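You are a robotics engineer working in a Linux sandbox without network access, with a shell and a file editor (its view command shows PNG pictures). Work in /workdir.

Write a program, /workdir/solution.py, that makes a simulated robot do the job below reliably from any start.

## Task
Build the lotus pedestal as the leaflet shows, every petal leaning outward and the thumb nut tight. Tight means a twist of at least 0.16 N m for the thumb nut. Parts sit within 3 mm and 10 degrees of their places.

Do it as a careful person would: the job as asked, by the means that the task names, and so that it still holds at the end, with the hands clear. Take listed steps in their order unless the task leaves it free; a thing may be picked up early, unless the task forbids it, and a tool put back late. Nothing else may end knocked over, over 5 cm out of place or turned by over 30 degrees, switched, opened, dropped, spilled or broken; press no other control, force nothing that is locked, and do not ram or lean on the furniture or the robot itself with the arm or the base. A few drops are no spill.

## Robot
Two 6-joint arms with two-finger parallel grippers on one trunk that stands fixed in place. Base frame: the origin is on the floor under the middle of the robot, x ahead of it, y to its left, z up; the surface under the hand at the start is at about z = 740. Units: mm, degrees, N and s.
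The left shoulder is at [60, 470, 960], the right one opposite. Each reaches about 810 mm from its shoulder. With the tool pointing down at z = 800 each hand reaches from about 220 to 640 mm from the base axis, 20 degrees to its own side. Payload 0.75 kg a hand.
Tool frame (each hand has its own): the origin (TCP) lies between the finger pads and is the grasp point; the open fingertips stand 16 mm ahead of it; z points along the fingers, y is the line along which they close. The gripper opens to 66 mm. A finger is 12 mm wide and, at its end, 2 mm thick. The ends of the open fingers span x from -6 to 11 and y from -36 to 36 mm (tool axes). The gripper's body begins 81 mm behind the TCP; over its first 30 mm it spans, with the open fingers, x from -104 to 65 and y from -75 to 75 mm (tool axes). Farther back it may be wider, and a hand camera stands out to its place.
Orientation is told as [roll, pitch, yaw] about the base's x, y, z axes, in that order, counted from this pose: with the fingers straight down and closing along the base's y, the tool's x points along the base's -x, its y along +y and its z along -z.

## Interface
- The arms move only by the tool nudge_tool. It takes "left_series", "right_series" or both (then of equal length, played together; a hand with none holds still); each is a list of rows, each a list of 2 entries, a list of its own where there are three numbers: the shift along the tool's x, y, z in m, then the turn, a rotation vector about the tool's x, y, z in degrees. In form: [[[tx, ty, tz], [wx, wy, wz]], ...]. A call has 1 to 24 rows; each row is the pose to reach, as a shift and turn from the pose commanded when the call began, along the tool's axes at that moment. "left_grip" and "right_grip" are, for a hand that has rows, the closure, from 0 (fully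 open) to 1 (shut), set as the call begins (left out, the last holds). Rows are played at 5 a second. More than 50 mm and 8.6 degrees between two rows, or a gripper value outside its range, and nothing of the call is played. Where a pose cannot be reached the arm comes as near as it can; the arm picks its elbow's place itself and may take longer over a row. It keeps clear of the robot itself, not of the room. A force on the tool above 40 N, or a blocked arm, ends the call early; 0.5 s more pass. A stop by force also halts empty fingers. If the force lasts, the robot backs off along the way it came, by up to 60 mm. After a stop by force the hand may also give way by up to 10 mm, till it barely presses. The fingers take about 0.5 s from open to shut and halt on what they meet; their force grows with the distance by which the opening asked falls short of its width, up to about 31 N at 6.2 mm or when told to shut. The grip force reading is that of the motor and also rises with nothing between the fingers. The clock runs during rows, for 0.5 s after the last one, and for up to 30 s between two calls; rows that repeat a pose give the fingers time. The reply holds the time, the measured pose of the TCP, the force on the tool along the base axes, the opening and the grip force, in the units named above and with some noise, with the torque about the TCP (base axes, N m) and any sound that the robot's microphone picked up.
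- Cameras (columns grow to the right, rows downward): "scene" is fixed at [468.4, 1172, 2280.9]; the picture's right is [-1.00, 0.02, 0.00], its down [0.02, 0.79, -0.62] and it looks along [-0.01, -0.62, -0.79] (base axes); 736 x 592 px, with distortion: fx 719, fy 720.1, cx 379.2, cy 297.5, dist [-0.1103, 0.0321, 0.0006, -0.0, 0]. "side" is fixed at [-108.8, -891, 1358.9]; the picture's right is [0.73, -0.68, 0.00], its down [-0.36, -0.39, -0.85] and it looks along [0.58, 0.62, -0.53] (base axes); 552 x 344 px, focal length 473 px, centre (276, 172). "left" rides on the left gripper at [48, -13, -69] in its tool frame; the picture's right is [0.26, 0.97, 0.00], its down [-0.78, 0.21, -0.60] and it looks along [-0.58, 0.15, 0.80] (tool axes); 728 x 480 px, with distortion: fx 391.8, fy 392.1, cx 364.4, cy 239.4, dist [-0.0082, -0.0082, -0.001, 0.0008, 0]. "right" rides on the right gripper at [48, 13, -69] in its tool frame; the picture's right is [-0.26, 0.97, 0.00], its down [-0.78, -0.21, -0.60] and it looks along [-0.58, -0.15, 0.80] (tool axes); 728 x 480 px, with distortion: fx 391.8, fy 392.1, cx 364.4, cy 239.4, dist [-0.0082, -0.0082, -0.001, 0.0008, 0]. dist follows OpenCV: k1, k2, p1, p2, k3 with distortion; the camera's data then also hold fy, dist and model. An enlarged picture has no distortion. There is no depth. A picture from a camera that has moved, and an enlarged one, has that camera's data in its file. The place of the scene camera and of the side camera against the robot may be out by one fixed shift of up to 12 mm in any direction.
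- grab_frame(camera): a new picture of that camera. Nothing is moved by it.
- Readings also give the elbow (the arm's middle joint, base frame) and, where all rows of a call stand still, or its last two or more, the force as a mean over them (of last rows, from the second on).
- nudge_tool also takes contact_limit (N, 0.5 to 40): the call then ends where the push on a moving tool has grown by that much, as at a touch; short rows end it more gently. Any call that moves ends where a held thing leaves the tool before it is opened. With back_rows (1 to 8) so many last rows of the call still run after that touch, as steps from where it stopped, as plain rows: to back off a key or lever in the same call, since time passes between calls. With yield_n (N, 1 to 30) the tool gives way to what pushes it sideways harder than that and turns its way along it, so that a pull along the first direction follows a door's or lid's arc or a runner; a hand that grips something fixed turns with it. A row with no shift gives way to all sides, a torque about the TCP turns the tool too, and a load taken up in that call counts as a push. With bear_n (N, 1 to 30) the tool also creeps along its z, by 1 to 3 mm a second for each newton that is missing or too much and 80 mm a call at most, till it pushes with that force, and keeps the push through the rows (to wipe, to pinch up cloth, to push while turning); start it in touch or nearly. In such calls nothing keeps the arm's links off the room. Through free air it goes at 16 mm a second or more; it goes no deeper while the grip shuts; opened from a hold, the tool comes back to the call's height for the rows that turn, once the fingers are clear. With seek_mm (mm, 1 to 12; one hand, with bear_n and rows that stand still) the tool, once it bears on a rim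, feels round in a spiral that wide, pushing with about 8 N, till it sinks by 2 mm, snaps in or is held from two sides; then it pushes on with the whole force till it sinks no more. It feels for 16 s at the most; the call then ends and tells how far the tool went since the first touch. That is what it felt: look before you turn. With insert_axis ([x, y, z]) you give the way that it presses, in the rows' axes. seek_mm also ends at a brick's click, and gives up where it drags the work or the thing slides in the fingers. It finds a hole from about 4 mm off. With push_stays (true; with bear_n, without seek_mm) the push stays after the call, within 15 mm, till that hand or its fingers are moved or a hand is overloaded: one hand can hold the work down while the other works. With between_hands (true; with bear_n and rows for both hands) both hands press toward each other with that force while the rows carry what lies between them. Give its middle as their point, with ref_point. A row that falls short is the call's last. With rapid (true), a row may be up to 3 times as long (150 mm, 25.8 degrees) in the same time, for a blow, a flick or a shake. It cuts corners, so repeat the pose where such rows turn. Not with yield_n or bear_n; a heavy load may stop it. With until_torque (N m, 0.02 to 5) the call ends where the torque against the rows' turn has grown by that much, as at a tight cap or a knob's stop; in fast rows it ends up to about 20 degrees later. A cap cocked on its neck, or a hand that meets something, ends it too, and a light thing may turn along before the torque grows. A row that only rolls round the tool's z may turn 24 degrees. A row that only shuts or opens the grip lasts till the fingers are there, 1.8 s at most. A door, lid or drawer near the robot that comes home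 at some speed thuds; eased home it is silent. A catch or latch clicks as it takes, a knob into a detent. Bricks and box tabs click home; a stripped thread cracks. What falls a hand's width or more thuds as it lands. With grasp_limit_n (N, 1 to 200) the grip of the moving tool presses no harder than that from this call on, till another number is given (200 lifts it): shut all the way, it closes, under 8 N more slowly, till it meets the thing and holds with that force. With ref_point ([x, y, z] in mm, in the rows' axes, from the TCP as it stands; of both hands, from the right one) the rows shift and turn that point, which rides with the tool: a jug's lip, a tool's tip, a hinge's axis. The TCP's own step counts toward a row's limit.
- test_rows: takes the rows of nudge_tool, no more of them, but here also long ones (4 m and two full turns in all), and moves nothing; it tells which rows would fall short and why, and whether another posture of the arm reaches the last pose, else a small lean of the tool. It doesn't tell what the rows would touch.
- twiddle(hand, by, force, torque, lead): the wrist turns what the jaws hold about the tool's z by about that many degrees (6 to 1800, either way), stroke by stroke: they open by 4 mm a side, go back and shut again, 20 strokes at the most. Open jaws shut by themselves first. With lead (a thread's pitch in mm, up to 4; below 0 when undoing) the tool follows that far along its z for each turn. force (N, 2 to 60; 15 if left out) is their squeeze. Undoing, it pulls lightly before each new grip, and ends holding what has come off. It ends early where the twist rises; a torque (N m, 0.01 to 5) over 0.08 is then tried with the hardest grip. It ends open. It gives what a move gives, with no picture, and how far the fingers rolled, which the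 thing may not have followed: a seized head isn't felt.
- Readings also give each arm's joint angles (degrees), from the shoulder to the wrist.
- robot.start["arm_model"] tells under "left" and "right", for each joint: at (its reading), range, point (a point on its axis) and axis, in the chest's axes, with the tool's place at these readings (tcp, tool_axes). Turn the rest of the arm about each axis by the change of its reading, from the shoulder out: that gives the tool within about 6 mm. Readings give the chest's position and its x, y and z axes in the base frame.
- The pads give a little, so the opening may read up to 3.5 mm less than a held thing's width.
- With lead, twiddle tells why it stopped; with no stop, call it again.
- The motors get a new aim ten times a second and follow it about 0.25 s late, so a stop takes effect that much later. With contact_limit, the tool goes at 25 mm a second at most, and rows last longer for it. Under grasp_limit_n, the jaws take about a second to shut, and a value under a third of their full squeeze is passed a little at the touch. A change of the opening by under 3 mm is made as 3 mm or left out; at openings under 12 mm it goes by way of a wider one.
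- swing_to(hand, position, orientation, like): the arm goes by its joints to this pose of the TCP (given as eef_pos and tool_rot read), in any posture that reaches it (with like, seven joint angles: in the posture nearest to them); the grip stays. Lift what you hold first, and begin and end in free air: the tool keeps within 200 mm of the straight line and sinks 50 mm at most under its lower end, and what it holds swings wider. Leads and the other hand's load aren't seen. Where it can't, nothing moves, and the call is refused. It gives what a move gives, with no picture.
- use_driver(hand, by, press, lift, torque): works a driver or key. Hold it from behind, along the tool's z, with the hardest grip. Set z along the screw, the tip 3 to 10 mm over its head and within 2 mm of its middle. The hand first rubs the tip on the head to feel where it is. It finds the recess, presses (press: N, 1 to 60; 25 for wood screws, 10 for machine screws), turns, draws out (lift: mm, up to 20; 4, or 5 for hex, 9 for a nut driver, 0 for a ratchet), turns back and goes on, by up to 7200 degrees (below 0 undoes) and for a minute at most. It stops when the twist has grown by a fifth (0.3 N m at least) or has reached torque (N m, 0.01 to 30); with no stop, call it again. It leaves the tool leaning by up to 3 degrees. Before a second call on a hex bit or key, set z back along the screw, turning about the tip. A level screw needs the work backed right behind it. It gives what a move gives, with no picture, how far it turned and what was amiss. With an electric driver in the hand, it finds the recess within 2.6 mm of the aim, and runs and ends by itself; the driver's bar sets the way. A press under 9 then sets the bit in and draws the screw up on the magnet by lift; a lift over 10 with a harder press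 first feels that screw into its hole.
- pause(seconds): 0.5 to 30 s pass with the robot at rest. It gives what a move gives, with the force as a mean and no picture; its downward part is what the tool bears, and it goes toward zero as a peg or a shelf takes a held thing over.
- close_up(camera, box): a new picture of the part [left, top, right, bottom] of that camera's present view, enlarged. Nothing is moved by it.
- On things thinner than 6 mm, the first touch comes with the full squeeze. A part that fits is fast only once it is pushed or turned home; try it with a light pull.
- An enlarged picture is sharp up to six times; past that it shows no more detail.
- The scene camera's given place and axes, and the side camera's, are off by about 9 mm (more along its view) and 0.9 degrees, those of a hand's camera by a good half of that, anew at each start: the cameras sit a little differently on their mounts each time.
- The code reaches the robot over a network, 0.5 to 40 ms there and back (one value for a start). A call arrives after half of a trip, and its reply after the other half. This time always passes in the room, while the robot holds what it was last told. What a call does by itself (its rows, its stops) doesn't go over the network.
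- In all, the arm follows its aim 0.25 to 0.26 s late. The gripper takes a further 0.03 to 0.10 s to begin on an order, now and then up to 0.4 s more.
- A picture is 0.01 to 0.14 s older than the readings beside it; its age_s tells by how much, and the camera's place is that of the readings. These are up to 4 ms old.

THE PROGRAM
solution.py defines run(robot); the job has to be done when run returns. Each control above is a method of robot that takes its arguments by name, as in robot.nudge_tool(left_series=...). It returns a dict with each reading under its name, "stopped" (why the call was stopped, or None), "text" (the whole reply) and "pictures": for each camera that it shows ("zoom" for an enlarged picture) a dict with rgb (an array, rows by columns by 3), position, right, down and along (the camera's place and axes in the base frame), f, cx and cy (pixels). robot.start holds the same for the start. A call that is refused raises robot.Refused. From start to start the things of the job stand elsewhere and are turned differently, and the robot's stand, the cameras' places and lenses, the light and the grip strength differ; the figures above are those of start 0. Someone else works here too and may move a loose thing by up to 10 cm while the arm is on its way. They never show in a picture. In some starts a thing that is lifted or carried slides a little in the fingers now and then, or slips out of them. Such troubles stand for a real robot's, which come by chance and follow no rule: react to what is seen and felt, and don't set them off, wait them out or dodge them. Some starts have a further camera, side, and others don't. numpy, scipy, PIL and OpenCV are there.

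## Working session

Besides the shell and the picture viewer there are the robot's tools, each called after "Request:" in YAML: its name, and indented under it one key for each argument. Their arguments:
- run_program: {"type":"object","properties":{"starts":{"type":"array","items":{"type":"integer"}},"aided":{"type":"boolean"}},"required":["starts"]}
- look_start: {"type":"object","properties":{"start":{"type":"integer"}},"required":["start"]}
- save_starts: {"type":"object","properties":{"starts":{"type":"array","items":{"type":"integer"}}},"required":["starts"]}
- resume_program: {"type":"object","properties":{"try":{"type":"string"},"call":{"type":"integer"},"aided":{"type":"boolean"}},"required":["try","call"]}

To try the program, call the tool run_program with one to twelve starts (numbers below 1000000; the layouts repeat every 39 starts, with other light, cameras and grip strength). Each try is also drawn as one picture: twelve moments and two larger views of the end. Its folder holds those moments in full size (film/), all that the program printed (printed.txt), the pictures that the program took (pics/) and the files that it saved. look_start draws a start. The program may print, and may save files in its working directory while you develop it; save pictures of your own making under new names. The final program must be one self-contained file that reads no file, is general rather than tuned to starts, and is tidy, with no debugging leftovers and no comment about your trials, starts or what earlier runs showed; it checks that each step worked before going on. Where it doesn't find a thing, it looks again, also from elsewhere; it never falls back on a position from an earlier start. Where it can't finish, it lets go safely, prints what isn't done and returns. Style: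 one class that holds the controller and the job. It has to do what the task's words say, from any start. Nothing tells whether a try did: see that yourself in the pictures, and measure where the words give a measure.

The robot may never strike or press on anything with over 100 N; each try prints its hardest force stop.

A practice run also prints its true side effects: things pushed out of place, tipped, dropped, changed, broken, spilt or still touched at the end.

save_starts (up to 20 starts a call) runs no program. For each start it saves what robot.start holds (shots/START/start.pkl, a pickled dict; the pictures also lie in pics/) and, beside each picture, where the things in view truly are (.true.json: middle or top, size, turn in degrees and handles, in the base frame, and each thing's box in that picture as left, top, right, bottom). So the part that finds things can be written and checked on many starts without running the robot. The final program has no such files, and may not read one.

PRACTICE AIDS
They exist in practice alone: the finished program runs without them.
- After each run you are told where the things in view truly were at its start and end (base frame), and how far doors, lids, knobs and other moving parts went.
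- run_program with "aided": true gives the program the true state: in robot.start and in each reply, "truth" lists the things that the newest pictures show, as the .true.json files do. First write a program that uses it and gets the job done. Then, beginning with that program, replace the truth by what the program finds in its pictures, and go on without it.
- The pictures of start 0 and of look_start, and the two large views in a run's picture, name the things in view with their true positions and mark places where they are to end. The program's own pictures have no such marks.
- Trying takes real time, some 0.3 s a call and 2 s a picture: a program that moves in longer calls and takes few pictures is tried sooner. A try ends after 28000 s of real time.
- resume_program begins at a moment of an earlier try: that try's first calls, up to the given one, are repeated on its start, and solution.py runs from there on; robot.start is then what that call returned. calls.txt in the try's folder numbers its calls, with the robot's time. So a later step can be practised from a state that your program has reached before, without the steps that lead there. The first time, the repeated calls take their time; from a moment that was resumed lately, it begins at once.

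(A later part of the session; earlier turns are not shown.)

```bash
cd /workdir && cat src/m_job.py src/k_petal.py
```

```text
    # ------------------------------------------------------------ the job

    def handiest(self, kind):
        """The loose part of a kind that is easiest to get, and the arm on its side."""
        def nearest_arm(thing):
            return self.arms[1 if middle_of(thing)[1] > -40 * kind.side else -1]

        def trouble(thing):
            middle = middle_of(thing)
            return (60 * thing.failures + norm((middle - shoulder_of(nearest_arm(thing).side))[:2]) - 4 * middle[2]
                    - 0.5 * abs(middle[1]) + 3 * max(carry(inverse(self.table), middle)[0] + 100, 0))

        thing = min((thing for thing in self.all_of(kind) if thing.seat is None), key=trouble)
        return thing, nearest_arm(thing)

    def fetch(self, arm, thing):
        """Picks up a loose part, or pushes it to where it can be picked up; each try at a part takes other chances."""
        try:
            if thing.failures % 7 == 6:
                self.look_over()
            thing = self.inspect(arm, thing)
            grasp = (self.plan_petal_grasp if is_one_of(thing.kind, PETALS) else self.plan_hub_grasp)(arm, thing)
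            awkward = grasp is None or grasp.risk > (1.5, 1, 1.5, 3)[thing.failures % 4]
            stroke = self.plan_push(arm, thing, self.strokes(arm, thing)) if awkward else None
            cramped = awkward or grasp.room < 2.5
            if cramped and (stroke is None or stroke.worth < 20 or thing.failures > 2) and self.widen_gap(arm, thing):
                return
            if stroke:
                self.push(arm, thing, stroke)
            else:
                self.take(arm, thing, need(grasp, f"the {thing.kind.name} can be neither gripped nor pushed free"))
        finally:
            thing.failures += 1

    def advance(self, kind):
        """Does the next thing that brings a part of this kind toward its seat."""
        arm = next((arm for arm in self.arms.values() if arm.load), None)
        if arm:
            arm.load.tries += 1
            if arm.load.tries > 3 or arm.load.kind is not kind:
                self.lay_down(arm)
            elif not arm.load.final:
                self.hand_over(arm)
            else:
                (self.insert if is_one_of(kind, PETALS) else self.set_on_stud if kind is NUT else self.put_on_post)(arm)
        elif len(self.all_of(kind)) == len(self.built(kind)):
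            if is_one_of(kind, PETALS):
                self.attempt(self.count_petals)
            if len(self.built(kind)) < kind.count:
                self.search_for(kind)
        else:
            thing, arm = self.handiest(kind)
            if is_one_of(kind, PETALS):
                self.face_slot_to(arm if stands(thing) else self.other(arm), kind)
            self.fetch(arm, thing)

    def persist(self, step, progress, goal=1):
        """Repeats a step until the progress reaches the goal, starting anew wherever it goes wrong."""
        trouble, tries = "it took too many tries", 0
        while progress() < goal:
            before, tries = progress(), tries + 1
            need(tries <= PATIENCE and self.clock < TIME_LIMIT, trouble)
            try:
                step()
                self.setbacks = 0
            except (RuntimeError, self.robot.Refused) as error:
                trouble, self.setbacks = str(error), self.setbacks + 1
                print(f"Setback at {self.clock:.0f} s: {trouble}.")
                self.take_in(self.robot.pause(seconds=0.5))
            tries *= progress() <= before

    def fit_all(self, kind):
        """Builds in all parts of a kind. The base goes to a handy place first, and petals are counted afterward."""
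        if kind is LARGE_PETAL or kind is POD:
            self.attempt(self.arrange_base)
        for _ in range(3):
            self.persist(lambda: self.advance(kind), lambda: len(self.built(kind)), kind.count)
            if is_one_of(kind, PETALS):
                self.attempt(self.count_petals)
            if len(self.built(kind)) == kind.count:
                return

    def attempt(self, step, *arguments):
        """Does a step that the job can go on without."""
        try:
            step(*arguments)
        except (RuntimeError, self.robot.Refused):
            pass

    def look_around(self):
        self.calibrate()
        views = self.survey(self.arms[-1]) + self.survey(self.arms[1])
        self.map_room(views)
        self.track_racks(views)
        self.discover(views)

    def finish_nut(self):
        self.fit_all(NUT)
        self.turn_nut()

    def tidy_up(self):
        """Lays down what the hands still hold, puts the racks back, and takes the hands away from the work."""
        for arm in self.arms.values():
            if arm.load:
                self.attempt(self.lay_down, arm)
            elif self.base:
                self.attempt(self.withdraw, arm)
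        for rack in self.all_of(*RACKS):
            if rack.drawn:
                self.attempt(self.put_back, rack)
        for arm in [*self.arms.values()] * 2:
            self.attempt(self.park, arm)

    def build(self):
        """Does the whole job, and tells what is left undone."""
        try:
            self.look_around()
            for kind in STEPS[:-1]:
                self.fit_all(kind)
            self.persist(self.finish_nut, lambda: self.twist, TIGHT)
        except (RuntimeError, self.robot.Refused) as error:
            print(f"Gave up: {error}.")
        self.tidy_up()
        undone = [f"{kind.count - len(self.built(kind))} x {kind.name} not fitted" for kind in STEPS
                  if len(self.built(kind)) < kind.count] + ["thumb nut not tight"] * (self.twist < TIGHT)
        print(f"Not done: {', '.join(undone)}." if undone else f"Built; the thumb nut took {self.twist:.2f} N m.")
    # ------------------------------------------------------------ petals

    def petal_seats(self, kind):
        """The seats on the base of the slots that are still free."""
        seats = [self.built(kind.ring)[0].seat @ slot for slot in kind.ring.slots]
        return [seat for seat in seats if all(norm((seat - petal.seat)[:3, 3]) > 12 for petal in self.built(kind))]

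    def slotting(self, arm, kind, hold, most=2.6):
        """The best free slot for a petal so held, or None if that costs more than most."""
        options = []
        for seat in self.petal_seats(kind):
            aside = wrap(bearing((self.base.pose @ seat)[:2, 0]) - self.azimuth_of(arm, self.base.pose[:3, 3]))
            options.append(Record(cost=(aside / 45) ** 2 + aside * arm.side / -60, seat=seat,
                                  pose=shift(Z * 34) @ self.base.pose @ seat @ inverse(hold)))
        obstacles = self.obstacles()
        return next((option for option in self.ranked(arm, options) if option.cost < most
                     and self.room_for(arm, [shift(-Z * 34) @ option.pose], 20, obstacles) > 0), None)

    def face_slot_to(self, arm, kind):
        """Turns the base, if need be, until a free slot faces the arm."""
        for _ in range(3):
            if self.slotting(arm, kind, face_hold(kind, 0, 0)) and self.slotting(arm, kind, face_hold(kind, 0, 180)):
                return
            toward = self.azimuth_of(arm, self.base_place())
            asides = np.array([wrap(bearing((self.base.pose @ seat)[:2, 0]) - toward)
                               for seat in self.petal_seats(kind)])
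            yaws = np.arange(-150, 151, 5)
            worth = [np.clip(1.6 - (wrap(asides + yaw) / 40) ** 2, 0, 1.2).sum() - abs(yaw) / 400 for yaw in yaws]
            self.arrange_base(yaws[np.argmax(worth)])
        need(False, "no slot can be brought within reach")

    def receiving(self, arm, kind, hold, width, least):
        """The final grasps by which the other hand can take a part that the arm holds so, and keep that gap."""
        holding, releasing = (self.hand_bodies(arm.side, inverse(hold), min(opening, 66))
                              for opening in (width, width + 12))
        clear = []
        for grasp in final_grasps(kind):
            grasp.opening = min(grasp.width + 2 * grasp.spare, 66)
            coming = [body for back in (0, 30) for body in
                      self.hand_bodies(-arm.side, inverse(grasp.hold) @ shift(-Z * back), grasp.opening)]
            shut = self.hand_bodies(-arm.side, inverse(grasp.hold), grasp.width)
            gap = self.clearance(coming, holding, 12, table=False)
            gap = self.clearance(shut, releasing, gap, table=False)
            if gap > least:
                grasp.cost += (1 - gap / 12) ** 2 + max(3.5 - gap, 0) / 2
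                clear.append(grasp)
        return clear

    def plan_passing(self, arm, thing, grasps):
        """The best of these grasps of a thing, with the ease of handing it over counted in; or None."""
        by_style = {}
        for grasp in self.clear_grasps(arm, thing, grasps, 600):
            if by_style.setdefault(grasp.style, grasp) is grasp and not grasp.final:
                takings = self.receiving(arm, thing.kind, grasp.hold, grasp.width, 3.5)
                grasp.cost += min((taking.cost for taking in takings), default=2.5)
            if len(by_style) == 12:
                break
        return min(by_style.values(), key=lambda grasp: grasp.cost, default=None)

    def plan_petal_grasp(self, arm, thing):
        """By its faces if the petal stands free; else by its rims or from the side, in a tight spot with a lean."""
        kind, from_back = thing.kind, (thing.pose @ thing.kind.blade)[2, 0] > 0.3
        grasps = [grasp for grasp in islice(self.clear_grasps(arm, thing, face_grasps(kind)), 4) if grasp.room > 1.5]
        if not grasps:
            grasps = [self.plan_passing(arm, thing, rim_grasps(kind, from_back, 0)
                                        + face_grasps(kind, (36, -36, 55, -55, 80, -80)))]
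        if grasps[0] is None or grasps[0].risk > 2:
            grasps += [self.plan_passing(arm, thing, rim_grasps(kind, from_back, lean)) for lean in (6, -6)]
        return min(filter(None, grasps), key=lambda grasp: grasp.cost, default=None)

    def meetings(self, arm):
        """Yields poses at which the arm may hold its load out, each with the grasp by which the other hand takes it."""
        load, taker, obstacles = arm.load, self.other(arm), self.obstacles()
        grasps = sorted(self.receiving(arm, load.kind, load.hold, load.width, 1.2), key=lambda grasp: grasp.cost)
        if is_one_of(load.kind, PETALS):
            grasps = [grasp for grasp in grasps if self.slotting(taker, load.kind, grasp.hold, 4.5)] or grasps[:2]
        front = carry(self.table, [-self.table_size[0], 0, 0])[0]
        places = [[front + x, self.base.pose[1, 3] + y * arm.side, z]
                  for x in (80, 140) for y, z in ((130, 990), (40, 1040), (170, 930))]
        options, offered = [], []
        for place, grasp, (aside, rise, roll) in product(places, grasps[:6], np.ndindex(5, 4, 8)):
            pointing = heading(self.azimuth_of(taker, place) + 130 + 25 * aside, -5 - 20 * rise)
            pose = frame(place, pointing, Z) @ turn(Z * 45 * roll)
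            giving = self.reach(arm, pose @ grasp.hold @ inverse(load.hold))
            if giving is not None:
                cost = self.strain(arm, giving) + (place[2] - 930) / 400 + np.abs(giving - self.joints(arm)).max() / 400
                options.append(Record(cost=cost + grasp.cost, place=place, pose=pose, grasp=grasp, giving=giving))
        for option in self.ranked(taker, options)[:150]:
            poses = [option.pose @ shift(-Z * back) for back in (0, 30, 62)]
            offer = tool_of(arm.side, option.giving)
            forearm = self.arm_bodies(arm, option.giving)[3:4]
            if (option.place not in offered
                    and self.room_for(arm, [offer, offer @ shift(-Z * 55)], 66, obstacles, 20) >= 20
                    and self.room_for(taker, poses, option.grasp.opening, obstacles + forearm, 20) >= 20):
                offered.append(option.place)
                yield offer, option.grasp

    def hand_over(self, arm):
        """Passes a part to the other hand, which takes it in a final grasp; each try at another place."""
        load, taker, kind = arm.load, self.other(arm), arm.load.kind
        meetings = list(islice(self.meetings(arm), load.tries))
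        if not meetings:
            return self.lay_down(arm)
        offer, grasp = meetings[-1]
        need(self.bring(arm, offer), "no way to the other hand")
        need(arm.load, f"the {kind.name} slipped")
        need(self.travel(taker, self.tool(arm) @ load.hold @ inverse(grasp.hold) @ shift(-Z * 62), width=grasp.opening),
             "no way to the other hand")
        view = self.look(arm, corners_of(kind, self.tool(arm) @ load.hold))
        need(self.measure_load(arm, [view], [2, 2, 2, 4, 4, 4]) > 0.5, f"the {kind.name} isn't seen in the jaws")
        pose = self.tool(arm) @ load.hold @ inverse(grasp.hold)
        need(self.glide(taker, pose @ shift(-Z * 45)) and self.settle(taker, pose @ shift(-Z * 45), tolerance=3) < 4
             and self.glide(taker, pose, 14), "the hands don't meet")
        self.settle(taker, pose, tolerance=1.0, tries=2)
        if not grasp.least < self.grip(taker, 0) < grasp.width + 3:
            self.let_go(taker, grasp.opening)
            need(False, f"the other hand missed the {kind.name}")
        taker.load = Record(kind=kind, hold=grasp.hold, width=taker.width, final=True, tries=0)
        self.let_go(arm, load.width + 12)
        need(taker.load, f"the {kind.name} slipped")
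        self.grip(arm, 66)
        self.measure_load(taker, [self.look(arm, corners_of(kind, self.tool(taker) @ grasp.hold))], [3, 3, 3, 7, 7, 7])

    def insert(self, arm):
        """Sets the petal that the arm holds by its faces into a slot, while the other hand watches."""
        load, watcher, kind = arm.load, self.other(arm), arm.load.kind
        self.locate_base(watcher, self.watch(watcher))
        if not self.slotting(arm, kind, load.hold, 4.5):
            self.face_slot_to(arm, kind)
        way = self.slotting(arm, kind, load.hold, 4.5)
        if way is None:
            return self.lay_down(arm)
        need(self.bring(arm, way.pose), "no way to the slot")
        need(arm.load, f"the {kind.name} slipped")
        self.glide(arm, shift(-Z * 13) @ way.pose)
        hover = self.tool(arm) @ load.hold
        points = np.vstack([carry(self.base.pose @ way.seat, rectangle(6.5, 11, 0.5)),
                            carry(hover, np.vstack([rectangle(7, 14, -TENON), rectangle(9, 19, 2)]))])
        shown = np.vstack([corners_of(kind, hover), corners_of(kind.ring, self.built(kind.ring)[0].pose)])
        views = need(self.side_views(watcher, points, shown), "can't get a look at the slot")
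        seat = self.sight_slot(views, arm, way.seat)
        seated = self.base.pose @ seat @ inverse(load.hold)
        offset = self.peck(arm, shift(Z * TENON) @ seated, -Z * TENON, 3.8)
        short = TENON if offset is None else self.lower(arm, shift(offset) @ seated, 5, (1.5, 2.5))
        need(arm.load, f"the {kind.name} slipped")
        if short > 4.5 or self.stands_on_ring(watcher, arm, seat):
            self.glide(arm, shift(Z * 30) @ seated, 10, free=False)
            need(False, f"the {kind.name} missed its slot")
        self.let_go(arm, load.width + 16)
        self.confirm_petal(watcher, kind, seat)

    def stands_on_ring(self, watcher, arm, seat):
        """Whether the watching hand plainly sees that the petal slid up in the jaws rather than into its slot."""
        kind, pose = arm.load.kind, self.base.pose @ seat
        ring = self.built(kind.ring)[0]
        view = self.look(watcher, np.vstack([corners_of(kind, pose), corners_of(ring.kind, ring.pose)]))
        self.true_view(view, self.built(BASE, kind.ring, *PETALS), [(kind.shape, pose)])
        sunk = self.petal_in([view], kind, seat)
        raised = fit_across([view], kind, shift(Z * TENON) @ pose, [2, 2, 1.5, 6, 6, 6], self.shapes())
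        if raised.support < max(sunk.support + 0.15, 0.62) or raised.pose[2, 3] - pose[2, 3] < 6:
            return False
        arm.load.hold = inverse(self.tool(arm)) @ raised.pose
        return True

    def peck(self, arm, entry, tip, depth):
        """Dips the held part's tip at a mouth and round about it; the offset at which it sank that deep, or None.

        With the tool at entry, the tip is in the mouth. Each dip makes up for how far the earlier ones strayed.
        """
        tip, lead = carry(arm.load.hold, tip), np.zeros(3)
        goals = [(entry @ arm.load.hold)[:3, :2] @ step
                 for step in ((0, 0), (1.5, 0), (-1.5, 0), (0, 2), (0, -2), (3, 0), (-3, 0))]
        for count in range(11):
            offset = goals[0] + lead
            above = shift(offset + Z * 3.5) @ entry
            self.glide(arm, above, 8, free=False)
            self.settle(arm, above, tip, 1.5 if count else 0.9, 2)
            self.glide(arm, shift(-Z * (depth + 6.2)) @ above, 4, free=False)
            need(arm.load, "a part slipped from the jaws")
            landed = carry(self.tool(arm), tip) - carry(entry, tip)
            if -landed[2] > depth:
                return offset
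            stray = (landed - goals[0]) * [1, 1, 0]
            lead = np.clip(lead - 0.6 * stray, -4, 4)
            if norm(stray) < 1.2:
                goals.append(goals.pop(0))
        return None

    def sight_slot(self, views, arm, seat):
        """Measures the ring's turn on the post, and the held petal against it; the slot's seat as it is seen."""
        load = arm.load
        ring, held = self.built(load.kind.ring)[0], [(load.kind.shape, self.tool(arm) @ load.hold)]
        seen = [self.true_view(view, self.built(), held) for view in views]
        need(max(seen) > 0.5, "the base isn't where it was")
        found = fit_across(views, ring.kind, ring.pose, [0.4, 0.4, 0.4, 0.3, 0.3, 2.5], self.shapes([ring]) + held, 3)
        play = turn(Z * wrap(bearing(found.pose[:2, 0]) - bearing(ring.pose[:2, 0])))
        for thing in self.built(ring.kind, load.kind):
            thing.seat = play @ thing.seat
        self.put_base(self.base.pose)
        for view in views:
            self.true_view(view, self.built(BASE, ring.kind, load.kind), held)
        present = self.petal_in(views, load.kind, play @ seat, held)
        if present.support > 0.6 and present.share > 0.25:
            self.count_in(present, play @ seat)
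            self.draw_back(arm, [Z * 30])
            need(False, "the slot is taken")
        need(self.measure_load(arm, views, [3, 3, 3, 5, 5, 5]) > 0.5, f"the {load.kind.name} isn't seen in the jaws")
        return play @ seat

    def petal_in(self, views, kind, seat, others=()):
        """How a petal down in this slot fits the views, whatever its colour there."""
        plain, pose = Record(shape=kind.shape, tint=None), self.base.pose @ seat
        found = fit_across(views, plain, pose @ turn(Y * 3), [1, 1, 2, 2, 4, 2], [*self.shapes(), *others], 3)
        found.kind, found.rise = kind, found.pose[2, 3] - pose[2, 3]
        return found

    def count_in(self, found, seat):
        self.add(found, seat @ turn(Y * turn_of(inverse(self.base.pose @ seat) @ found.pose)[1]))
        self.put_base(self.base.pose)

    def confirm_petal(self, watcher, kind, seat):
        """Takes a petal for built in, if the watching hand or a new count finds it down in its slot."""
        pose, before = self.base.pose @ seat, len(self.built(kind))
        view = self.look(watcher, corners_of(kind, pose), 35)
        self.true_view(view, self.built(), [(kind.shape, pose)])
        found = self.petal_in([view], kind, seat)
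        if found.support > 0.55 and found.rise < 2.5:
            return self.count_in(found, seat)
        self.count_petals()
        need(len(self.built(kind)) > before, f"the {kind.name} isn't down in its slot")

    def count_petals(self):
        """Looks at the rings from two sides, and puts right which slots hold a petal."""
        views = []
        for arm in self.arms.values():
            views.append(self.locate_base(arm, self.watch(arm)))
            self.true_view(views[-1], self.built())
        for kind in [kind for kind in PETALS if self.built(kind.ring)]:
            for petal in self.built(kind):
                self.forget(petal)
                fits = [self.petal_in([view], kind, petal.seat @ turn(Y * -3)) for view in views]
                if max(found.share for found in fits) < 0.4 or max(found.support for found in fits) > 0.4:
                    self.things.append(petal)
            for seat in self.petal_seats(kind):
                found = self.petal_in(views, kind, seat)
                if found.support > 0.62 and found.share > 0.3 and found.rise < 3.5:
                    self.count_in(found, seat)
```

```bash
cd /workdir && cat src/i_handle.py
```

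```text
    # ------------------------------------------------------------ picking up and laying down

    def inspect(self, arm, thing):
        """Looks at a loose thing and its neighbours from near by; the thing as it is now."""
        middle, views = middle_of(thing), []
        toward = self.azimuth_of(arm, middle)
        wishes = [((75 - rise) / 30 + abs(aside) / 100 + distance / 150, toward + aside, rise, distance)
                  for rise in (75, 62, 50, 40) for aside in (0, 40, -40, 90, -90, 180) for distance in (190, 240, 300)]
        points = carry(thing.pose, thing.kind.solid.dots[::6])
        views.append(need(self.look_at(arm, points, wishes, [thing]), f"can't get a look at the {thing.kind.name}"))
        if self.track_racks(views) and thing.failures % 2 == 0:
            self.look_over()
            need(False, "a rack has been moved")
        self.review(views, middle, 70)
        if thing.failures or not (is_one_of(thing, self.things) and lies_level(thing)):
            first = unit(views[0].pose[:3, 3] - middle)
            wishes = [(abs(angle_between(first, heading(toward + aside, rise)) - 40) / 10 + distance / 150,
                       toward + aside, rise, distance) for rise in (85, 70, 55, 40) for aside in range(-180, 180, 30)
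                      for distance in (190, 250)]
            views += filter(None, [self.look_at(arm, points, wishes, [thing])])
            thing = self.identify_afresh(thing, views)
        near = [other for other in self.all_of(thing.kind)
                if other.seat is None and norm(middle_of(other) - middle) < 40]
        self.mirages += [] if near else [(thing.kind, middle)]
        return min(need(near, f"the {thing.kind.name} isn't where it was"), key=lambda t: norm(middle_of(t) - middle))

    def identify_afresh(self, thing, views):
        """Weighs what is known of a thing against a new search for it in the views."""
        near = [other for other in self.all_of(thing.kind)
                if other.seat is None and norm(middle_of(other) - middle_of(thing)) < 30]
        if near:
            thing = min(near, key=lambda other: norm(middle_of(other) - middle_of(thing)))
            self.forget(thing)
        found = [identify(order, project(order[0], middle_of(thing)), [thing.kind], self.shapes(), self.possible)
                 for order in (views, views[::-1])[:len(views)]]
        kept = fit_across(views, thing.kind, thing.pose, [4, 4, 4, 7, 7, 7], self.shapes())
        best = max(filter(None, [kept, *found]), key=lambda match: match.support + 0.02 * lies_level(match))
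        if best.support > 0.55 and (self.missing([thing.kind]) or best.support > 0.75 and self.possible(best)):
            thing.pose = best.pose
            self.things.append(thing)
        self.discover(views)
        return thing

    def clear_grasps(self, arm, thing, grasps, most=400):
        """Those grasps of a thing for which there is reach and room, about the cheapest first."""
        others, body = self.obstacles(arm, [thing]), [(thing.kind.solid, thing.pose)]
        others = [other for other in others if gap_between(other, body[0], 420) < 420 or other[0] is WALL_SOLID]
        for grasp in grasps:
            grasp.pose, grasp.opening = thing.pose @ inverse(grasp.hold), min(grasp.width + 2 * grasp.spare, 66)
        for grasp in self.ranked(arm, grasps)[:most]:
            poses = [grasp.pose @ shift(-Z * back) for back in (0, 12, 26)]
            grasp.room = self.room_for(arm, poses, grasp.opening, others)
            if grasp.room > 0.5 and self.room_for(arm, [grasp.pose @ shift(-Z * STAND_OFF)], 66, others + body) > 3:
                grasp.cost += (1 - grasp.room / 10) ** 2 * 1.5
                yield grasp

    def take(self, arm, thing, grasp):
        """Looks once more from close by, grips the thing and lifts it clear."""
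        kind, name = thing.kind, thing.kind.name
        need(self.bring(arm, grasp.pose @ shift(-Z * STAND_OFF), width=66), f"no way to the {name}")
        view = self.look(arm, corners_of(kind, thing.pose), 12)
        found = fit_across([view], kind, thing.pose, slack_of(thing), self.shapes([thing]))
        if found.share > 0.25 and found.support > 0.5:
            thing.pose = found.pose
        else:
            need(found.share < 0.25 or thing.failures % 2, f"the {name} isn't where it was")
        part = upright(thing.pose[:3, 3], bearing(thing.pose[:2, 0])) if stands(thing) else thing.pose
        pose = part @ inverse(grasp.hold)
        need(self.glide(arm, pose @ shift(-Z * 13), width=grasp.opening), f"can't reach the {name}")
        self.settle(arm, pose @ shift(-Z * 13), tolerance=1.3, tries=2)
        pose = shift(Z * self.touch_down(arm, pose)) @ pose
        self.settle(arm, pose, tolerance=1.2, tries=1)
        if not all(grasp.least < self.grip(arm, 0, force) < grasp.width + 3 for force in grasp.forces):
            self.let_go(arm, grasp.opening)
            need(False, f"the grip on the {name} failed")
        self.forget(thing)
        arm.load = Record(kind=kind, hold=grasp.hold, width=arm.width, final=grasp.final, tries=0)
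        if stands(thing):
            self.unplug(arm, thing, grasp)
        self.draw_back(arm, [Z * 16, Z * 50], [Z * 16, Z * 25 - pose[:3, 2] * 40], [-pose[:3, 2] * 50])
        need(arm.load, f"the {name} slipped")
        if not (grasp.final and is_one_of(kind, PETALS)):
            view = self.look(arm, corners_of(kind, self.tool(arm) @ arm.load.hold))
            self.measure_load(arm, [view], [3, 3, 3, 6, 6, 6])

    def unplug(self, arm, petal, grasp):
        """Draws a gripped petal out of its slot. If it jams there and lifts the rack, it is put back."""
        rack = min(self.all_of(*RACKS), key=lambda rack: norm(middle_of(rack) - middle_of(petal)), default=None)
        start = self.tool(arm)
        if rack and self.draw_back(arm, [Z * 8, Z * 20]):
            view, held = self.look(arm), [(petal.kind.shape, self.tool(arm) @ grasp.hold)]
            slot, rise = shift(petal.pose[:3, 3]), shift(Z * (self.tool(arm) - start)[2, 3])
            axis = unit(cross(Z, middle_of(rack) - petal.pose[:3, 3]))
            poses = [rack.pose] + [rise @ slot @ turn(axis * sag) @ inverse(slot) @ rack.pose for sag in (0, 4, 8, 12)]
            others, slack = self.shapes([rack]) + held, [3, 3, 1.5, 1.5, 1.5, 3]
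            resting, *hanging = [fit_across([view], rack.kind, pose, slack, others) for pose in poses]
            if max(found.support for found in hanging) > max(resting.support + 0.1, 0.45):
                self.glide(arm, start, 6, free=False)
                self.let_go(arm, grasp.opening)
                self.things.append(petal)
                need(False, f"the {petal.kind.name} jams in its rack")

    def draw_back(self, arm, *ways, width=None):
        """Moves the tool away by the first of the ways, each a list of shifts, that is in reach."""
        here = self.tool(arm)
        for way in ways:
            poses = [here] + [shift(step) @ here for step in way]
            lines = [self.line(arm, a, b) for a, b in zip(poses, poses[1:])]
            if all(lines):
                return self.follow({arm.side: sum(lines, [])}, 18, False, width=width)
        return False

    def let_go(self, arm, opening, way=None):
        """Opens the jaws and draws the hand back, along the fingers unless told otherwise."""
        arm.load = None
        self.grip(arm, min(opening, 66))
        way = -self.tool(arm)[:3, 2] if way is None else way
        self.draw_back(arm, [way * 55], [way * 25, way * 35 + 30 * Z], [way * 25])

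    def measure_load(self, arm, views, slack):
        """Learns from the views how the part sits in the jaws; tells how well they bear it out."""
        load = need(arm.load, "a part slipped from the jaws")
        expected, shapes = self.tool(arm) @ load.hold, self.shapes()
        found = fit_across(views, load.kind, expected, slack, shapes)
        if found.support < 0.68:
            pivot = self.tool(arm) @ shift(TIP)
            slips = [turn(axis * angle) for axis in (X, Y) for angle in (-28, -13, 13, 28)]
            slips += [shift(Z * 7), shift(Z * 14)]
            poses = [pivot @ slip @ inverse(pivot) @ expected for slip in slips]
            if is_one_of(load.kind, PETALS) and not load.final:
                poses.append(expected @ load.kind.blade @ turn(Z * 180) @ inverse(load.kind.blade))

            def in_the_jaws(match):
                pads = carry(pivot, [[0, 0, -3], [0, 0, -10]])
                return match.length > 0.6 * found.length and distances(load.kind.solid, match.pose, pads).min() < 4

            guesses = [(load.kind, pose, [5, 5, 5, 9, 9, 9]) for pose in poses]
            slipped = best_match(views, guesses, 8, shapes, in_the_jaws, len(poses))
            found = slipped if slipped and slipped.support > max(found.support + 0.1, 0.6) else found
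        if found.support > 0.5:
            load.hold = inverse(self.tool(arm)) @ found.pose
        return found.support

    def free_places(self, arm, radius):
        """Places on the table that are easy to reach, as (cost, point); open ones cost less."""
        places = np.array([[x, y * arm.side, TABLE + 6] for x in range(300, 660, 20) for y in range(150, 640, 20)])
        room = np.min([distances(*body, places) for body in self.obstacles()], axis=0) - radius
        edge = self.edge_room(places) - radius
        span = np.linalg.norm((places - shoulder_of(arm.side))[:, :2], axis=1)
        costs = np.clip(1 - room / 50, 0, 9) ** 2 * 3 + np.clip(1 - edge / 90, 0, 9) ** 2 * 5
        costs += ((span - 440) / 130) ** 2 + 6 * ((room < 4) | (edge < 25))
        return [(costs[k], places[k]) for k in np.argsort(costs) if room[k] > -12 and edge[k] > 5]

    def lay_down(self, arm):
        """Puts what the hand holds on a free place, as near to its usual attitude as the hold allows."""
        load = arm.load
        kind, obstacles = load.kind, self.obstacles(arm)
        usual = usual_attitudes(kind)[0]
        tool = usual @ inverse(load.hold)
        steepness = angle_between(tool[:3, 2], -Z)
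        axis = unit(cross(tool[:3, 2], -Z) + 1e-6 * X)
        leans = {max(steepness - most, 0) for most in (180, 50, 35, 15, 0)}
        for lean in sorted(leans, key=lambda lean: min(lean, 200 - lean)):
            attitude = rested(kind, turn(axis * lean) @ usual, TABLE + 1)
            attitude = shift(-carry(attitude, kind.solid.middle) * [1, 1, 0]) @ attitude
            options = [Record(cost=cost, part=upright(place * [1, 1, 0], yaw) @ attitude)
                       for cost, place in self.free_places(arm, kind.solid.radius)[:60:3] for yaw in range(0, 360, 20)]
            for option in options:
                option.pose = option.part @ inverse(load.hold)
            for option in self.ranked(arm, options)[:60]:
                for height in (0, 2, 5):
                    pose = shift(Z * height) @ option.pose
                    if (self.room_for(arm, [pose], min(load.width + 16, 66), obstacles) > 3
                            and self.travel(arm, shift(Z * 35) @ pose)):
                        need(arm.load, f"the {kind.name} slipped")
                        self.glide(arm, pose, 12, free=False)
                        self.let_go(arm, load.width + 16)
                        return self.add(Record(kind=kind, pose=option.part))
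        need(False, f"there is no place to lay the {kind.name} down")

    def edge_room(self, points):
        """How far points on the table lie from its front and side edges."""
        local = carry(inverse(self.table), points)
        return np.minimum(local[..., 0] + self.table_size[0], self.table_size[1] / 2 - np.abs(local[..., 1]))

    def strokes(self, arm, thing):
        """Straight strokes of the fingertips that would leave a thing easier to grip, the best first.

        They push it at its foot, or catch what stands up highest, such as a petal's shoulder.
        """
        corners = corners_of(thing.kind, thing.pose)
        level = TABLE + (corners[:, 2].min() > TABLE + 13) * RACKS[0].height
        origin = np.r_[middle_of(thing)[:2], level + 8]
        lower = [other for other in self.all_of(*RACKS) if level > TABLE]
        loose = [other for other in self.all_of(*LOOSE) if other.seat is None]
        fixed, low = (room_map(self.obstacles(spare=lower + spare), origin) for spare in (loose, [thing]))
        high = room_map(self.obstacles(spare=self.all_of(*RACKS) + loose), origin, (70, 130, 190))
        found = []
        for height in (level + 1.5, corners[:, 2].max() - 4.2)[:1 + is_one_of(thing.kind, PETALS)]:
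            touched = flat(corners[corners[:, 2] > height + 1.5])
            tips, worth = sweeps(touched, 5.5 * thing.failures), 0
            for friction, miss in ((0.3, 0.5j), (0.7, -0.5j)):
                astray = tips + miss * (tips[:, 1:2] - tips[:, :1])
                middles, spins, jams = pushed(thing, touched, fixed, astray, friction)
                near_edge = 90 - self.edge_room(np.dstack([middles.real, middles.imag, 0 * spins]))
                worth += (ease_of_grip(thing, middles, spins, low, high, shoulder_of(arm.side))
                          - np.maximum([4 * jams - 4, near_edge / 3, 15 - low(middles)], 0).sum(0)) / 2
            worth -= worth[:, :1] + np.arange(tips.shape[1]) / 20
            worth[(np.minimum.accumulate(fixed(tips), axis=1) < 5) | (low(tips[:, :1]) < 8)] = -np.inf
            worth[np.abs(middles - middles[:, :1]) + 25 * np.abs(spins) < 14] = -np.inf
            for row, end in {pair for most in (8, 11, 18, 46) for pair in enumerate(worth[:, :most].argmax(1))}:
                slid, path = middles[row, end] - flat(origin), tips[row, :end + 1]
                found.append(Record(worth=worth[row, end], path=np.c_[path.real, path.imag, np.full(end + 1, height)],
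                                    change=np.array([slid.real, slid.imag, 0, 0, 0, np.degrees(spins[row, end])])))
        found = [stroke for stroke in found if stroke.worth > 2 - thing.failures]
        return sorted(found, key=lambda stroke: -stroke.worth)

    def plan_push(self, arm, thing, strokes, margin=0.5):
        """The first of the strokes at a thing that the shut fingertips can make, with the tool's poses; or None."""
        obstacles = self.obstacles(arm)
        fixed = self.obstacles(arm, [thing] + [other for other in self.all_of(*LOOSE) if other.seat is None])
        toward = self.azimuth_of(arm, middle_of(thing))
        styles = [Record(cost=(tilt / 40) ** 2 + abs(aside) / 60 + abs(roll) / 60,
                         hold=hub_hold((0, 0), toward + aside, tilt, flip + roll))
                  for tilt in (10, 22, 31, 37, 42, 45, 48) for flip in (0, 180) for roll in (0, 20, -20)
                  for aside in range(-60, 61, 15 if tilt < 40 else 12)]
        for style in styles:
            style.pose = shift(middle_of(thing) + 30 * heading(toward)) @ inverse(style.hold)
        styles = need(self.ranked(arm, styles), f"the {thing.kind.name} is out of reach")
        costs = np.array([style.cost for style in styles])
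        dots = np.vstack([-Z * HAND] + [PALM_SOLIDS[arm.side].dots[::5] - Z * back for back in (0, 40)])
        palms = np.array([carry(inverse(style.hold), dots) for style in styles])
        near = [body for body in fixed if distances(*body, middle_of(thing)[None]) < 200]

        @lru_cache(maxsize=None)
        def palm_gaps(*spot):
            gaps = [distances(*body, (palms + spot).reshape(-1, 3)).reshape(len(styles), -1).min(1) for body in near]
            stretch = stretch_left(arm.side, palms[:, 0] + spot, HIGHEST[1] + arm.offsets[1])
            return np.min([*gaps, np.minimum(stretch + 6, 16)], axis=0)

        for stroke in strokes:
            spots = np.linspace(stroke.path[0], stroke.path[-1], 2 + len(stroke.path) // 4)
            gaps = np.minimum(*(palm_gaps(*np.round(spot / [5, 5, 1]) * [5, 5, 1]) for spot in spots[[0, -1]]))
            for k in [k for k in np.argsort(costs - gaps / 5) if gaps[k] > 5][:10]:
                stroke.poses = [shift(spot) @ inverse(styles[k].hold) for spot in spots]
                descent = [stroke.poses[0] @ shift(-Z * back) for back in (3, 14, 40)]
                if (self.room_for(arm, descent, 0, obstacles) > margin
                        and self.room_for(arm, stroke.poses, 0, fixed) > 1):
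                    return stroke
        return None

    def push(self, arm, thing, stroke):
        """Pushes a thing over the table with the shut fingertips; on a long stroke it is likely to be left behind."""
        first, last = stroke.poses[0], stroke.poses[-1]
        need(self.bring(arm, first @ shift(-Z * 40), width=0), f"no way to the {thing.kind.name}")
        self.glide(arm, first @ shift(-Z * 13))
        self.settle(arm, first @ shift(-Z * 13), tolerance=1.5, tries=2)
        lowered = shift(Z * (self.touch_down(arm, first) or -1.5))
        route = [self.reach(arm, lowered @ pose) for pose in stroke.poses]
        self.follow({arm.side: [joints for joints in route if joints is not None]}, 8, False)
        back = unit(first[:3, 3] - last[:3, 3]) * 5
        self.draw_back(arm, [back, back - last[:3, 2] * 40], [-last[:3, 2] * 25])
        middle, likely = shift(middle_of(thing)), min(0.5 + 30 / norm(stroke.change[:3]), 1)
        thing.pose = moved(middle, stroke.change * likely) @ inverse(middle) @ thing.pose

    def slide_rack(self, arm, rack, length, flank=1):
        """Pushes a rack that far along its own x, by an edge's middle or a little toward a flank; False if it can't."""
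        pose, sense = upright([*rack.pose[:2, 3], TABLE], bearing(rack.pose[:2, 0])), np.sign(length)
        fixed = self.fixtures + [(thing.kind.solid, thing.pose) for thing in self.built()]
        if self.clearance([(rack.kind.solid, pose @ shift(X * length))], fixed, table=False) < 3:
            return False
        way = pose[:3, 0] * sense
        starts = [carry(pose, [-sense * (rack.kind.size[0] / 2 + gap), aside * flank, height])
                  for aside in (4, 12, -4, 20, -12) for height in (10, 13) for gap in range(8, 34, 2)]
        strokes = [Record(path=np.array([start, start + way * (abs(length) + 5)]),
                          change=np.r_[way * abs(length), 0, 0, 0])
                   for start in starts]
        stroke = self.plan_push(arm, rack, strokes, 3)
        if stroke:
            self.push(arm, rack, stroke)
            self.look_over(arm)
        return stroke is not None

    def widen_gap(self, arm, thing):
        """Draws a rack that hems a thing in a little toward the robot; False if there is none or it has to stay."""
        for rack in self.all_of(*RACKS):
            x, y, _ = carry(inverse(rack.pose), middle_of(thing))
            length = RACK_LEEWAY - norm((rack.pose - rack.home)[:2, 3])
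            if x > rack.kind.size[0] / 2 - 15 and abs(y) < rack.kind.size[1] / 2 + 40 and length > 18:
                rack.drawn = True
                return self.slide_rack(arm, rack, -length, np.sign(y))
        return False

    def put_back(self, rack):
        """Pushes a rack that was drawn forward back to where it stood."""
        arm = self.arms[1 if rack.pose[1, 3] > 0 else -1]
        self.look_over(arm)
        length = min((inverse(rack.pose) @ rack.home)[0, 3], RACK_LEEWAY)
        need(length < 15 or self.slide_rack(arm, rack, length), f"the {rack.kind.name} can't be put back")
```

```bash
cd /workdir && cat src/h_find.py; head -5 runs/037_start58/calls.txt | cut -c1-300; cat w/mont.py; cat w/x9.py; cat w/build.sh
```

```text
    # ------------------------------------------------------------ finding things
    # A thing's seat is its pose on the base once it is built in, and None until then.

    def shapes(self, spare=()):
        return [(thing.kind.shape, thing.pose) for thing in self.things if not is_one_of(thing, spare)]

    def all_of(self, *kinds):
        return [thing for thing in self.things if is_one_of(thing.kind, kinds)]

    def built(self, *kinds):
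        return [thing for thing in (self.all_of(*kinds) if kinds else self.things) if thing.seat is not None]

    def missing(self, kinds):
        held = [arm.load.kind for arm in self.arms.values() if arm.load]
        return [kind for kind in kinds if len(self.all_of(kind)) + is_one_of(kind, held) < kind.count]

    def forget(self, thing):
        self.things = [other for other in self.things if other is not thing]

    def add(self, found, seat=None):
        if found:
            self.things.append(Record(kind=found.kind, pose=found.pose, seat=seat, failures=0,
                                      home=found.pose, drawn=False))
        return found and self.things[-1]

    def possible(self, found):
        """Whether a thing could lie so: on something, not inside another, and not where it twice proved a mirage."""
        body = found.kind.solid, found.pose
        known = [(thing.kind.solid, thing.pose) for thing in self.things] + self.fixtures[:1]
        return (-7 < min(self.clearance([body], []), *(gap_between(body, other, 9) for other in known)) < 8
                and all(norm(middle_of(found) - middle_of(other)) > 12 for other in self.things)
                and sum(kind is found.kind and norm(middle_of(found) - place) < 8 for kind, place in self.mirages) < 2)

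    def views_of(self, point, views, most=3):
        """Those views that show a point, the ones that have it nearest to their free middle first."""
        leaflets = [(LEAFLET.shape, thing.pose) for thing in self.all_of(LEAFLET)]
        clear = [view for view in views if inside(view, project(view, point), 15)
                 and not hidden(view, point[None], view.covers + leaflets)[0]]
        return sorted(clear, key=lambda view: norm(project(view, point) - view.size * [0.5, 0.3]))[:most]

    def unexplained(self, view):
        """How densely a view shows unknown things on the table about each place, at a quarter of its size."""
        pixels = np.dstack(np.meshgrid(np.arange(0, view.size[0], 4), np.arange(0, view.size[1], 4)))
        colours, points = view.smooth[::4, ::4], on_level(view, pixels, TABLE)
        local = carry(inverse(self.table), points)
        odd = (local[..., 0] > 4 - self.table_size[0]) & (np.abs(local[..., 1]) < self.table_size[1] / 2 - 12)
        odd &= (local[..., 0] < -4) & (not_green(colours) > 0.5) | (local[..., 0] < 40) & (redness(colours) > 0.9)
        odd &= np.linalg.norm(points - view.pose[:3, 3], axis=2) < 2.2 * (view.pose[2, 3] - TABLE)
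        racks = self.all_of(*RACKS)
        odd[odd] = ~hidden(view, points[odd], view.covers + self.shapes(racks))
        pale = odd & (colours[..., 0] < 1.6 * colours[..., 1])
        odd[pale] = ~hidden(view, points[pale], [(rack.kind.shape, rack.pose) for rack in racks])
        scale = view.f / norm(on_level(view, view.middle, TABLE) - view.pose[:3, 3]) / 4
        return cv2.GaussianBlur(odd.astype(np.float32), (0, 0), max(7 * scale, 0.5)), scale

    def explain(self, views, least):
        """Seeks missing parts wherever a view is at least that dense with the unknown."""
        for view in views:
            tried = []
            while len(tried) < 14 and self.missing(LOOSE):
                density, scale = self.unexplained(view)
                for place in tried:
                    cv2.circle(density, place, int(22 * scale), 0, -1)
                _, most, _, place = cv2.minMaxLoc(density)
                if most < least:
                    break
                tried.append(place)
                pixel = np.array(place) * 4.0
                colours = cv2.getRectSubPix(view.smooth, (int(60 * scale) + 1,) * 2, tuple(pixel))
                likely = [kind for kind in self.missing(LOOSE) if kind.tint(colours).mean() > 0.12]
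                seeing = self.views_of(on_level(view, pixel, TABLE + 8), views)
                if likely and (is_one_of(view, seeing[:2]) or least < 0.5):
                    more = [other for other in seeing if other is not view][:2]
                    self.add(identify([view, *more], pixel, likely, self.shapes(), self.possible))

    def cover_map(self, views):
        """Cells on the table, and for each: 1 if the views show it covered, -1 if bare, 0 if they don't show it.

        What is known to stand there, racks aside, counts as hiding a cell.
        """
        steps = [np.arange(4, size - 4, CELL) for size in self.table_size]
        cells = np.meshgrid(steps[0] - self.table_size[0], steps[1] - self.table_size[1] / 2, 8, indexing="ij")
        cells = carry(self.table, np.dstack(cells))
        screens, sums, counts = self.shapes(self.all_of(*RACKS)), 0.0, 0
        for view in views:
            pixels, eye = project(view, cells), view.pose[:3, 3]
            seen = inside(view, pixels) & (np.linalg.norm(cells - eye, axis=2) < 2.2 * (eye[2] - TABLE))
            seen[seen] = ~hidden(view, on_level(view, pixels[seen], TABLE - 1), view.covers + screens)
            green = greenness(cv2.remap(view.smooth, pixels.astype(np.float32), None, cv2.INTER_LINEAR))
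            sums, counts = sums + seen * (1 - 2 * green), counts + seen
        return cells, sums / np.maximum(counts, 1)

    def track_racks(self, views):
        """Finds each rack where it covers most of what isn't bare, and fits it there; tells whether one has moved."""
        cells, cover = self.cover_map(views)
        strayed = False
        for kind in RACKS:
            rack = next(iter(self.all_of(kind)), None)
            room = cover.copy()
            for thing in self.all_of(LEAFLET, *[other for other in RACKS if other is not kind]):
                room[distances(thing.kind.solid, thing.pose, cells.reshape(-1, 3)).reshape(room.shape) < 4] = -1
            last = upright([*rack.pose[:2, 3], TABLE], bearing(rack.pose[:2, 0])) if rack else self.table
            yaw, turns = bearing((inverse(self.table) @ last)[:2, 0]), sorted(range(-81, 82, 3), key=abs)
            way = np.linalg.norm((cells - last[:3, 3])[..., :2], axis=2) * bool(rack)
            areas = np.array([cv2.filter2D(room + 1, -1, footprint(kind.size, yaw + by), borderType=cv2.BORDER_CONSTANT)
                              - np.prod(kind.size) - 15 * (way + abs(by)) for by in turns])
            best = np.unravel_index(areas.argmax(), areas.shape)
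            stays = rack and areas[best] - areas[0].flat[way.argmin()] < 1500
            pose = last if stays else upright([*cells[best[1:]][:2], TABLE], bearing(last[:2, 0]) + turns[best[0]])
            seeing = sorted(views, key=lambda view: -edge_points(view, kind.shape, pose).share)[:3]
            found = fit_across(seeing, kind, pose, ON_A_LEVEL, self.shapes([rack]), 5 if stays else 12)
            fitted, covered = found.support > 0.6 and found.share > 0.25, areas[best] > 0.4 * np.prod(kind.size)
            gone = rack and not stays and (way[best[1:]] > 25 or abs(turns[best[0]]) > 9)
            if rack and (fitted or gone and covered):
                rack.pose = found.pose if fitted else pose
                rack.home = rack.pose if gone and not rack.drawn else rack.home
            elif covered and not rack:
                self.add(found if fitted else Record(kind=kind, pose=pose))
            strayed |= bool(gone)
        return strayed

    def search_racks(self, views, standing):
        """Petals on a rack have nearly its colour, so they are sought by their edges alone."""
        for rack in self.all_of(*RACKS):
            for kind, slot in [(kind, slot) for kind in PETALS for slot in rack.kind.slots] if standing else ():
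                pose = rack.pose @ slot @ turn(Y * 4)
                seeing = self.views_of(carry(pose, kind.solid.middle), views)
                taken = any(norm(thing.pose[:3, 3] - pose[:3, 3]) < 12 for thing in self.all_of(*PETALS))
                if seeing and self.missing([kind]) and not taken:
                    found = fit_across(seeing, kind, pose, [2, 2, 1.5, 3, 3, 3], self.shapes())
                    self.add(found.support > 0.62 and found.share > 0.35 and found)
            seeing = [] if standing else self.views_of(middle_of(rack), views)
            for first, view in enumerate(seeing):
                while self.missing(LOOSE) and self.add(identify(
                        seeing[first:] + seeing[:first], project(view, middle_of(rack)), self.missing(LOOSE),
                        self.shapes(), self.possible, TABLE + rack.kind.height, reach=100)):
                    pass

    def discover(self, views):
        """Finds the things in the views that aren't known yet, the big ones first."""
        self.search_racks(views, standing=True)
        for least in (0.995, 0.55, 0.28):
            self.explain(views, least)
        self.search_racks(views, standing=False)

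    def review(self, views, point, radius):
        """Checks the loose things around a point against fresh views, and finds those that have moved."""
        doubtful = []
        for thing in self.all_of(*LOOSE):
            seeing = self.views_of(middle_of(thing), views)
            if seeing and thing.seat is None and norm(middle_of(thing) - point) < radius + thing.kind.solid.radius:
                found = fit_across(seeing, thing.kind, thing.pose, slack_of(thing), self.shapes([thing]))
                if found.support > 0.72 and found.share > 0.3:
                    thing.pose = found.pose
                elif found.share > 0.45:
                    doubtful.append((thing, found))
                    self.forget(thing)
        known = list(self.things)
        self.discover(views)
        for thing, found in doubtful:
            new = [other for other in self.all_of(thing.kind) if not is_one_of(other, known)
                   and norm(middle_of(other) - middle_of(thing)) < 25]
            if new:
                new[0].failures = thing.failures
            elif self.missing([thing.kind]) and found.support > 0.55:
                self.things.append(thing)

    def map_room(self, views):
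        """Finds the table's top, the wall behind it and the leaflet."""
        (along, across), yaw = outline_of_table(views)
        self.table = upright(about_z(yaw) @ [along[1], across.mean(), TABLE], yaw)
        self.table_size = along[1] - along[0], across[1] - across[0]
        self.fixtures = [(WALL_SOLID, self.table), (PLATFORM_SOLID, np.eye(4))]
        guess = self.table @ shift(X * -200)
        guesses = [(LEAFLET, guess @ turn(Z * angle), ON_A_LEVEL) for angle in range(-9, 10, 3)]
        near = sorted(views, key=lambda view: -edge_points(view, LEAFLET.shape, guess).length)[:4]
        found = [best_match(near[k:] + near[:k], guesses, 70, self.shapes(), tried=2) for k in range(len(near))]
        self.add(max(found, key=lambda match: match.support if match else 0))

    def survey(self, arm, swerve=0.0):
        """Pictures that cover the arm's half of the table; swerve shifts them all a little."""
        self.park(self.other(arm))
        views = []
        for x, y, rise, roll in ((580, 130, 88, -30), (580, 580, 88, -30), (380, 570, 88, 170), (480, 480, 88, 150),
                                 (630, 380, 70, -150), (330, 330, 88, 150), (280, 180, 88, 150)):
            target = np.array([x + swerve, (y - swerve) * arm.side, TABLE])
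            poses = (self.looking_pose(arm, target, self.azimuth_of(arm, target), rise - less, 380 - abs(swerve),
                                       roll * arm.side, 150) for less in (0, 7, 14, 22, 30))
            if any(self.travel(arm, pose, width=None if arm.load else 66) for pose in poses):
                views.append(self.look(arm))
        return views

    def look_over(self, *arms):
        """Checks all that lies on the table, or on these arms' sides of it, from new places each time."""
        self.searches += 1
        swerve = 45 * np.sin(2.4 * self.searches)
        views = [view for arm in arms or self.arms.values() for view in self.survey(arm, swerve)]
        self.track_racks(views)
        self.review(views, self.base.pose[:3, 3], 1000)

    def search_for(self, kind):
        self.look_over()
        need(len(self.all_of(kind)) > len(self.built(kind)), f"no {kind.name} is to be seen")

1 0.8 s nudge_tool
2 1.6 s swing_to
3 3.1 s nudge_tool
4 3.8 s swing_to
5 6.0 s nudge_tool
import sys,cv2,numpy as np,glob
# mont.py out cols scale files...
out,cols,sc=sys.argv[1],int(sys.argv[2]),float(sys.argv[3]); fs=sys.argv[4:]
ims=[cv2.imread(f) for f in fs]
H=max(i.shape[0] for i in ims); W=max(i.shape[1] for i in ims)
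T=[]
for f,i in zip(fs,ims):
    t=np.zeros((H,W,3),np.uint8); t[:i.shape[0],:i.shape[1]]=i
    t=cv2.resize(t,None,fx=sc,fy=sc,interpolation=cv2.INTER_AREA if sc<1 else cv2.INTER_CUBIC)
    cv2.putText(t,f.split('/')[-1][:-4],(3,14),0,0.5,(0,255,255),1); T.append(t)
while len(T)%cols: T.append(np.zeros_like(T[0]))
cv2.imwrite(out,np.vstack([np.hstack(T[i:i+cols]) for i in range(0,len(T),cols)]))
TIME_LIMIT=2700
_roll=LotusBuilder.roll
def roll(self,arm,place,angle,*a,**k):
    ok=_roll(self,arm,place,angle,*a,**k)
    note('roll',angle,ok,'q6',arm.read[5],'M',arm.moment,'w',arm.width,'err',self.tool(arm)[:3,3]-place,'yaw',bearing(self.base.pose[:2,0]))
    return ok
LotusBuilder.roll=roll
def experiment(b):
    b.build(); CHECK[SPY.n]=world(b)
#!/bin/bash
# build.sh experiment.py
cd /workdir; cat src/[a-z]_*.py w/tail.py $1 > solution.py; python3 -m py_compile solution.py
```

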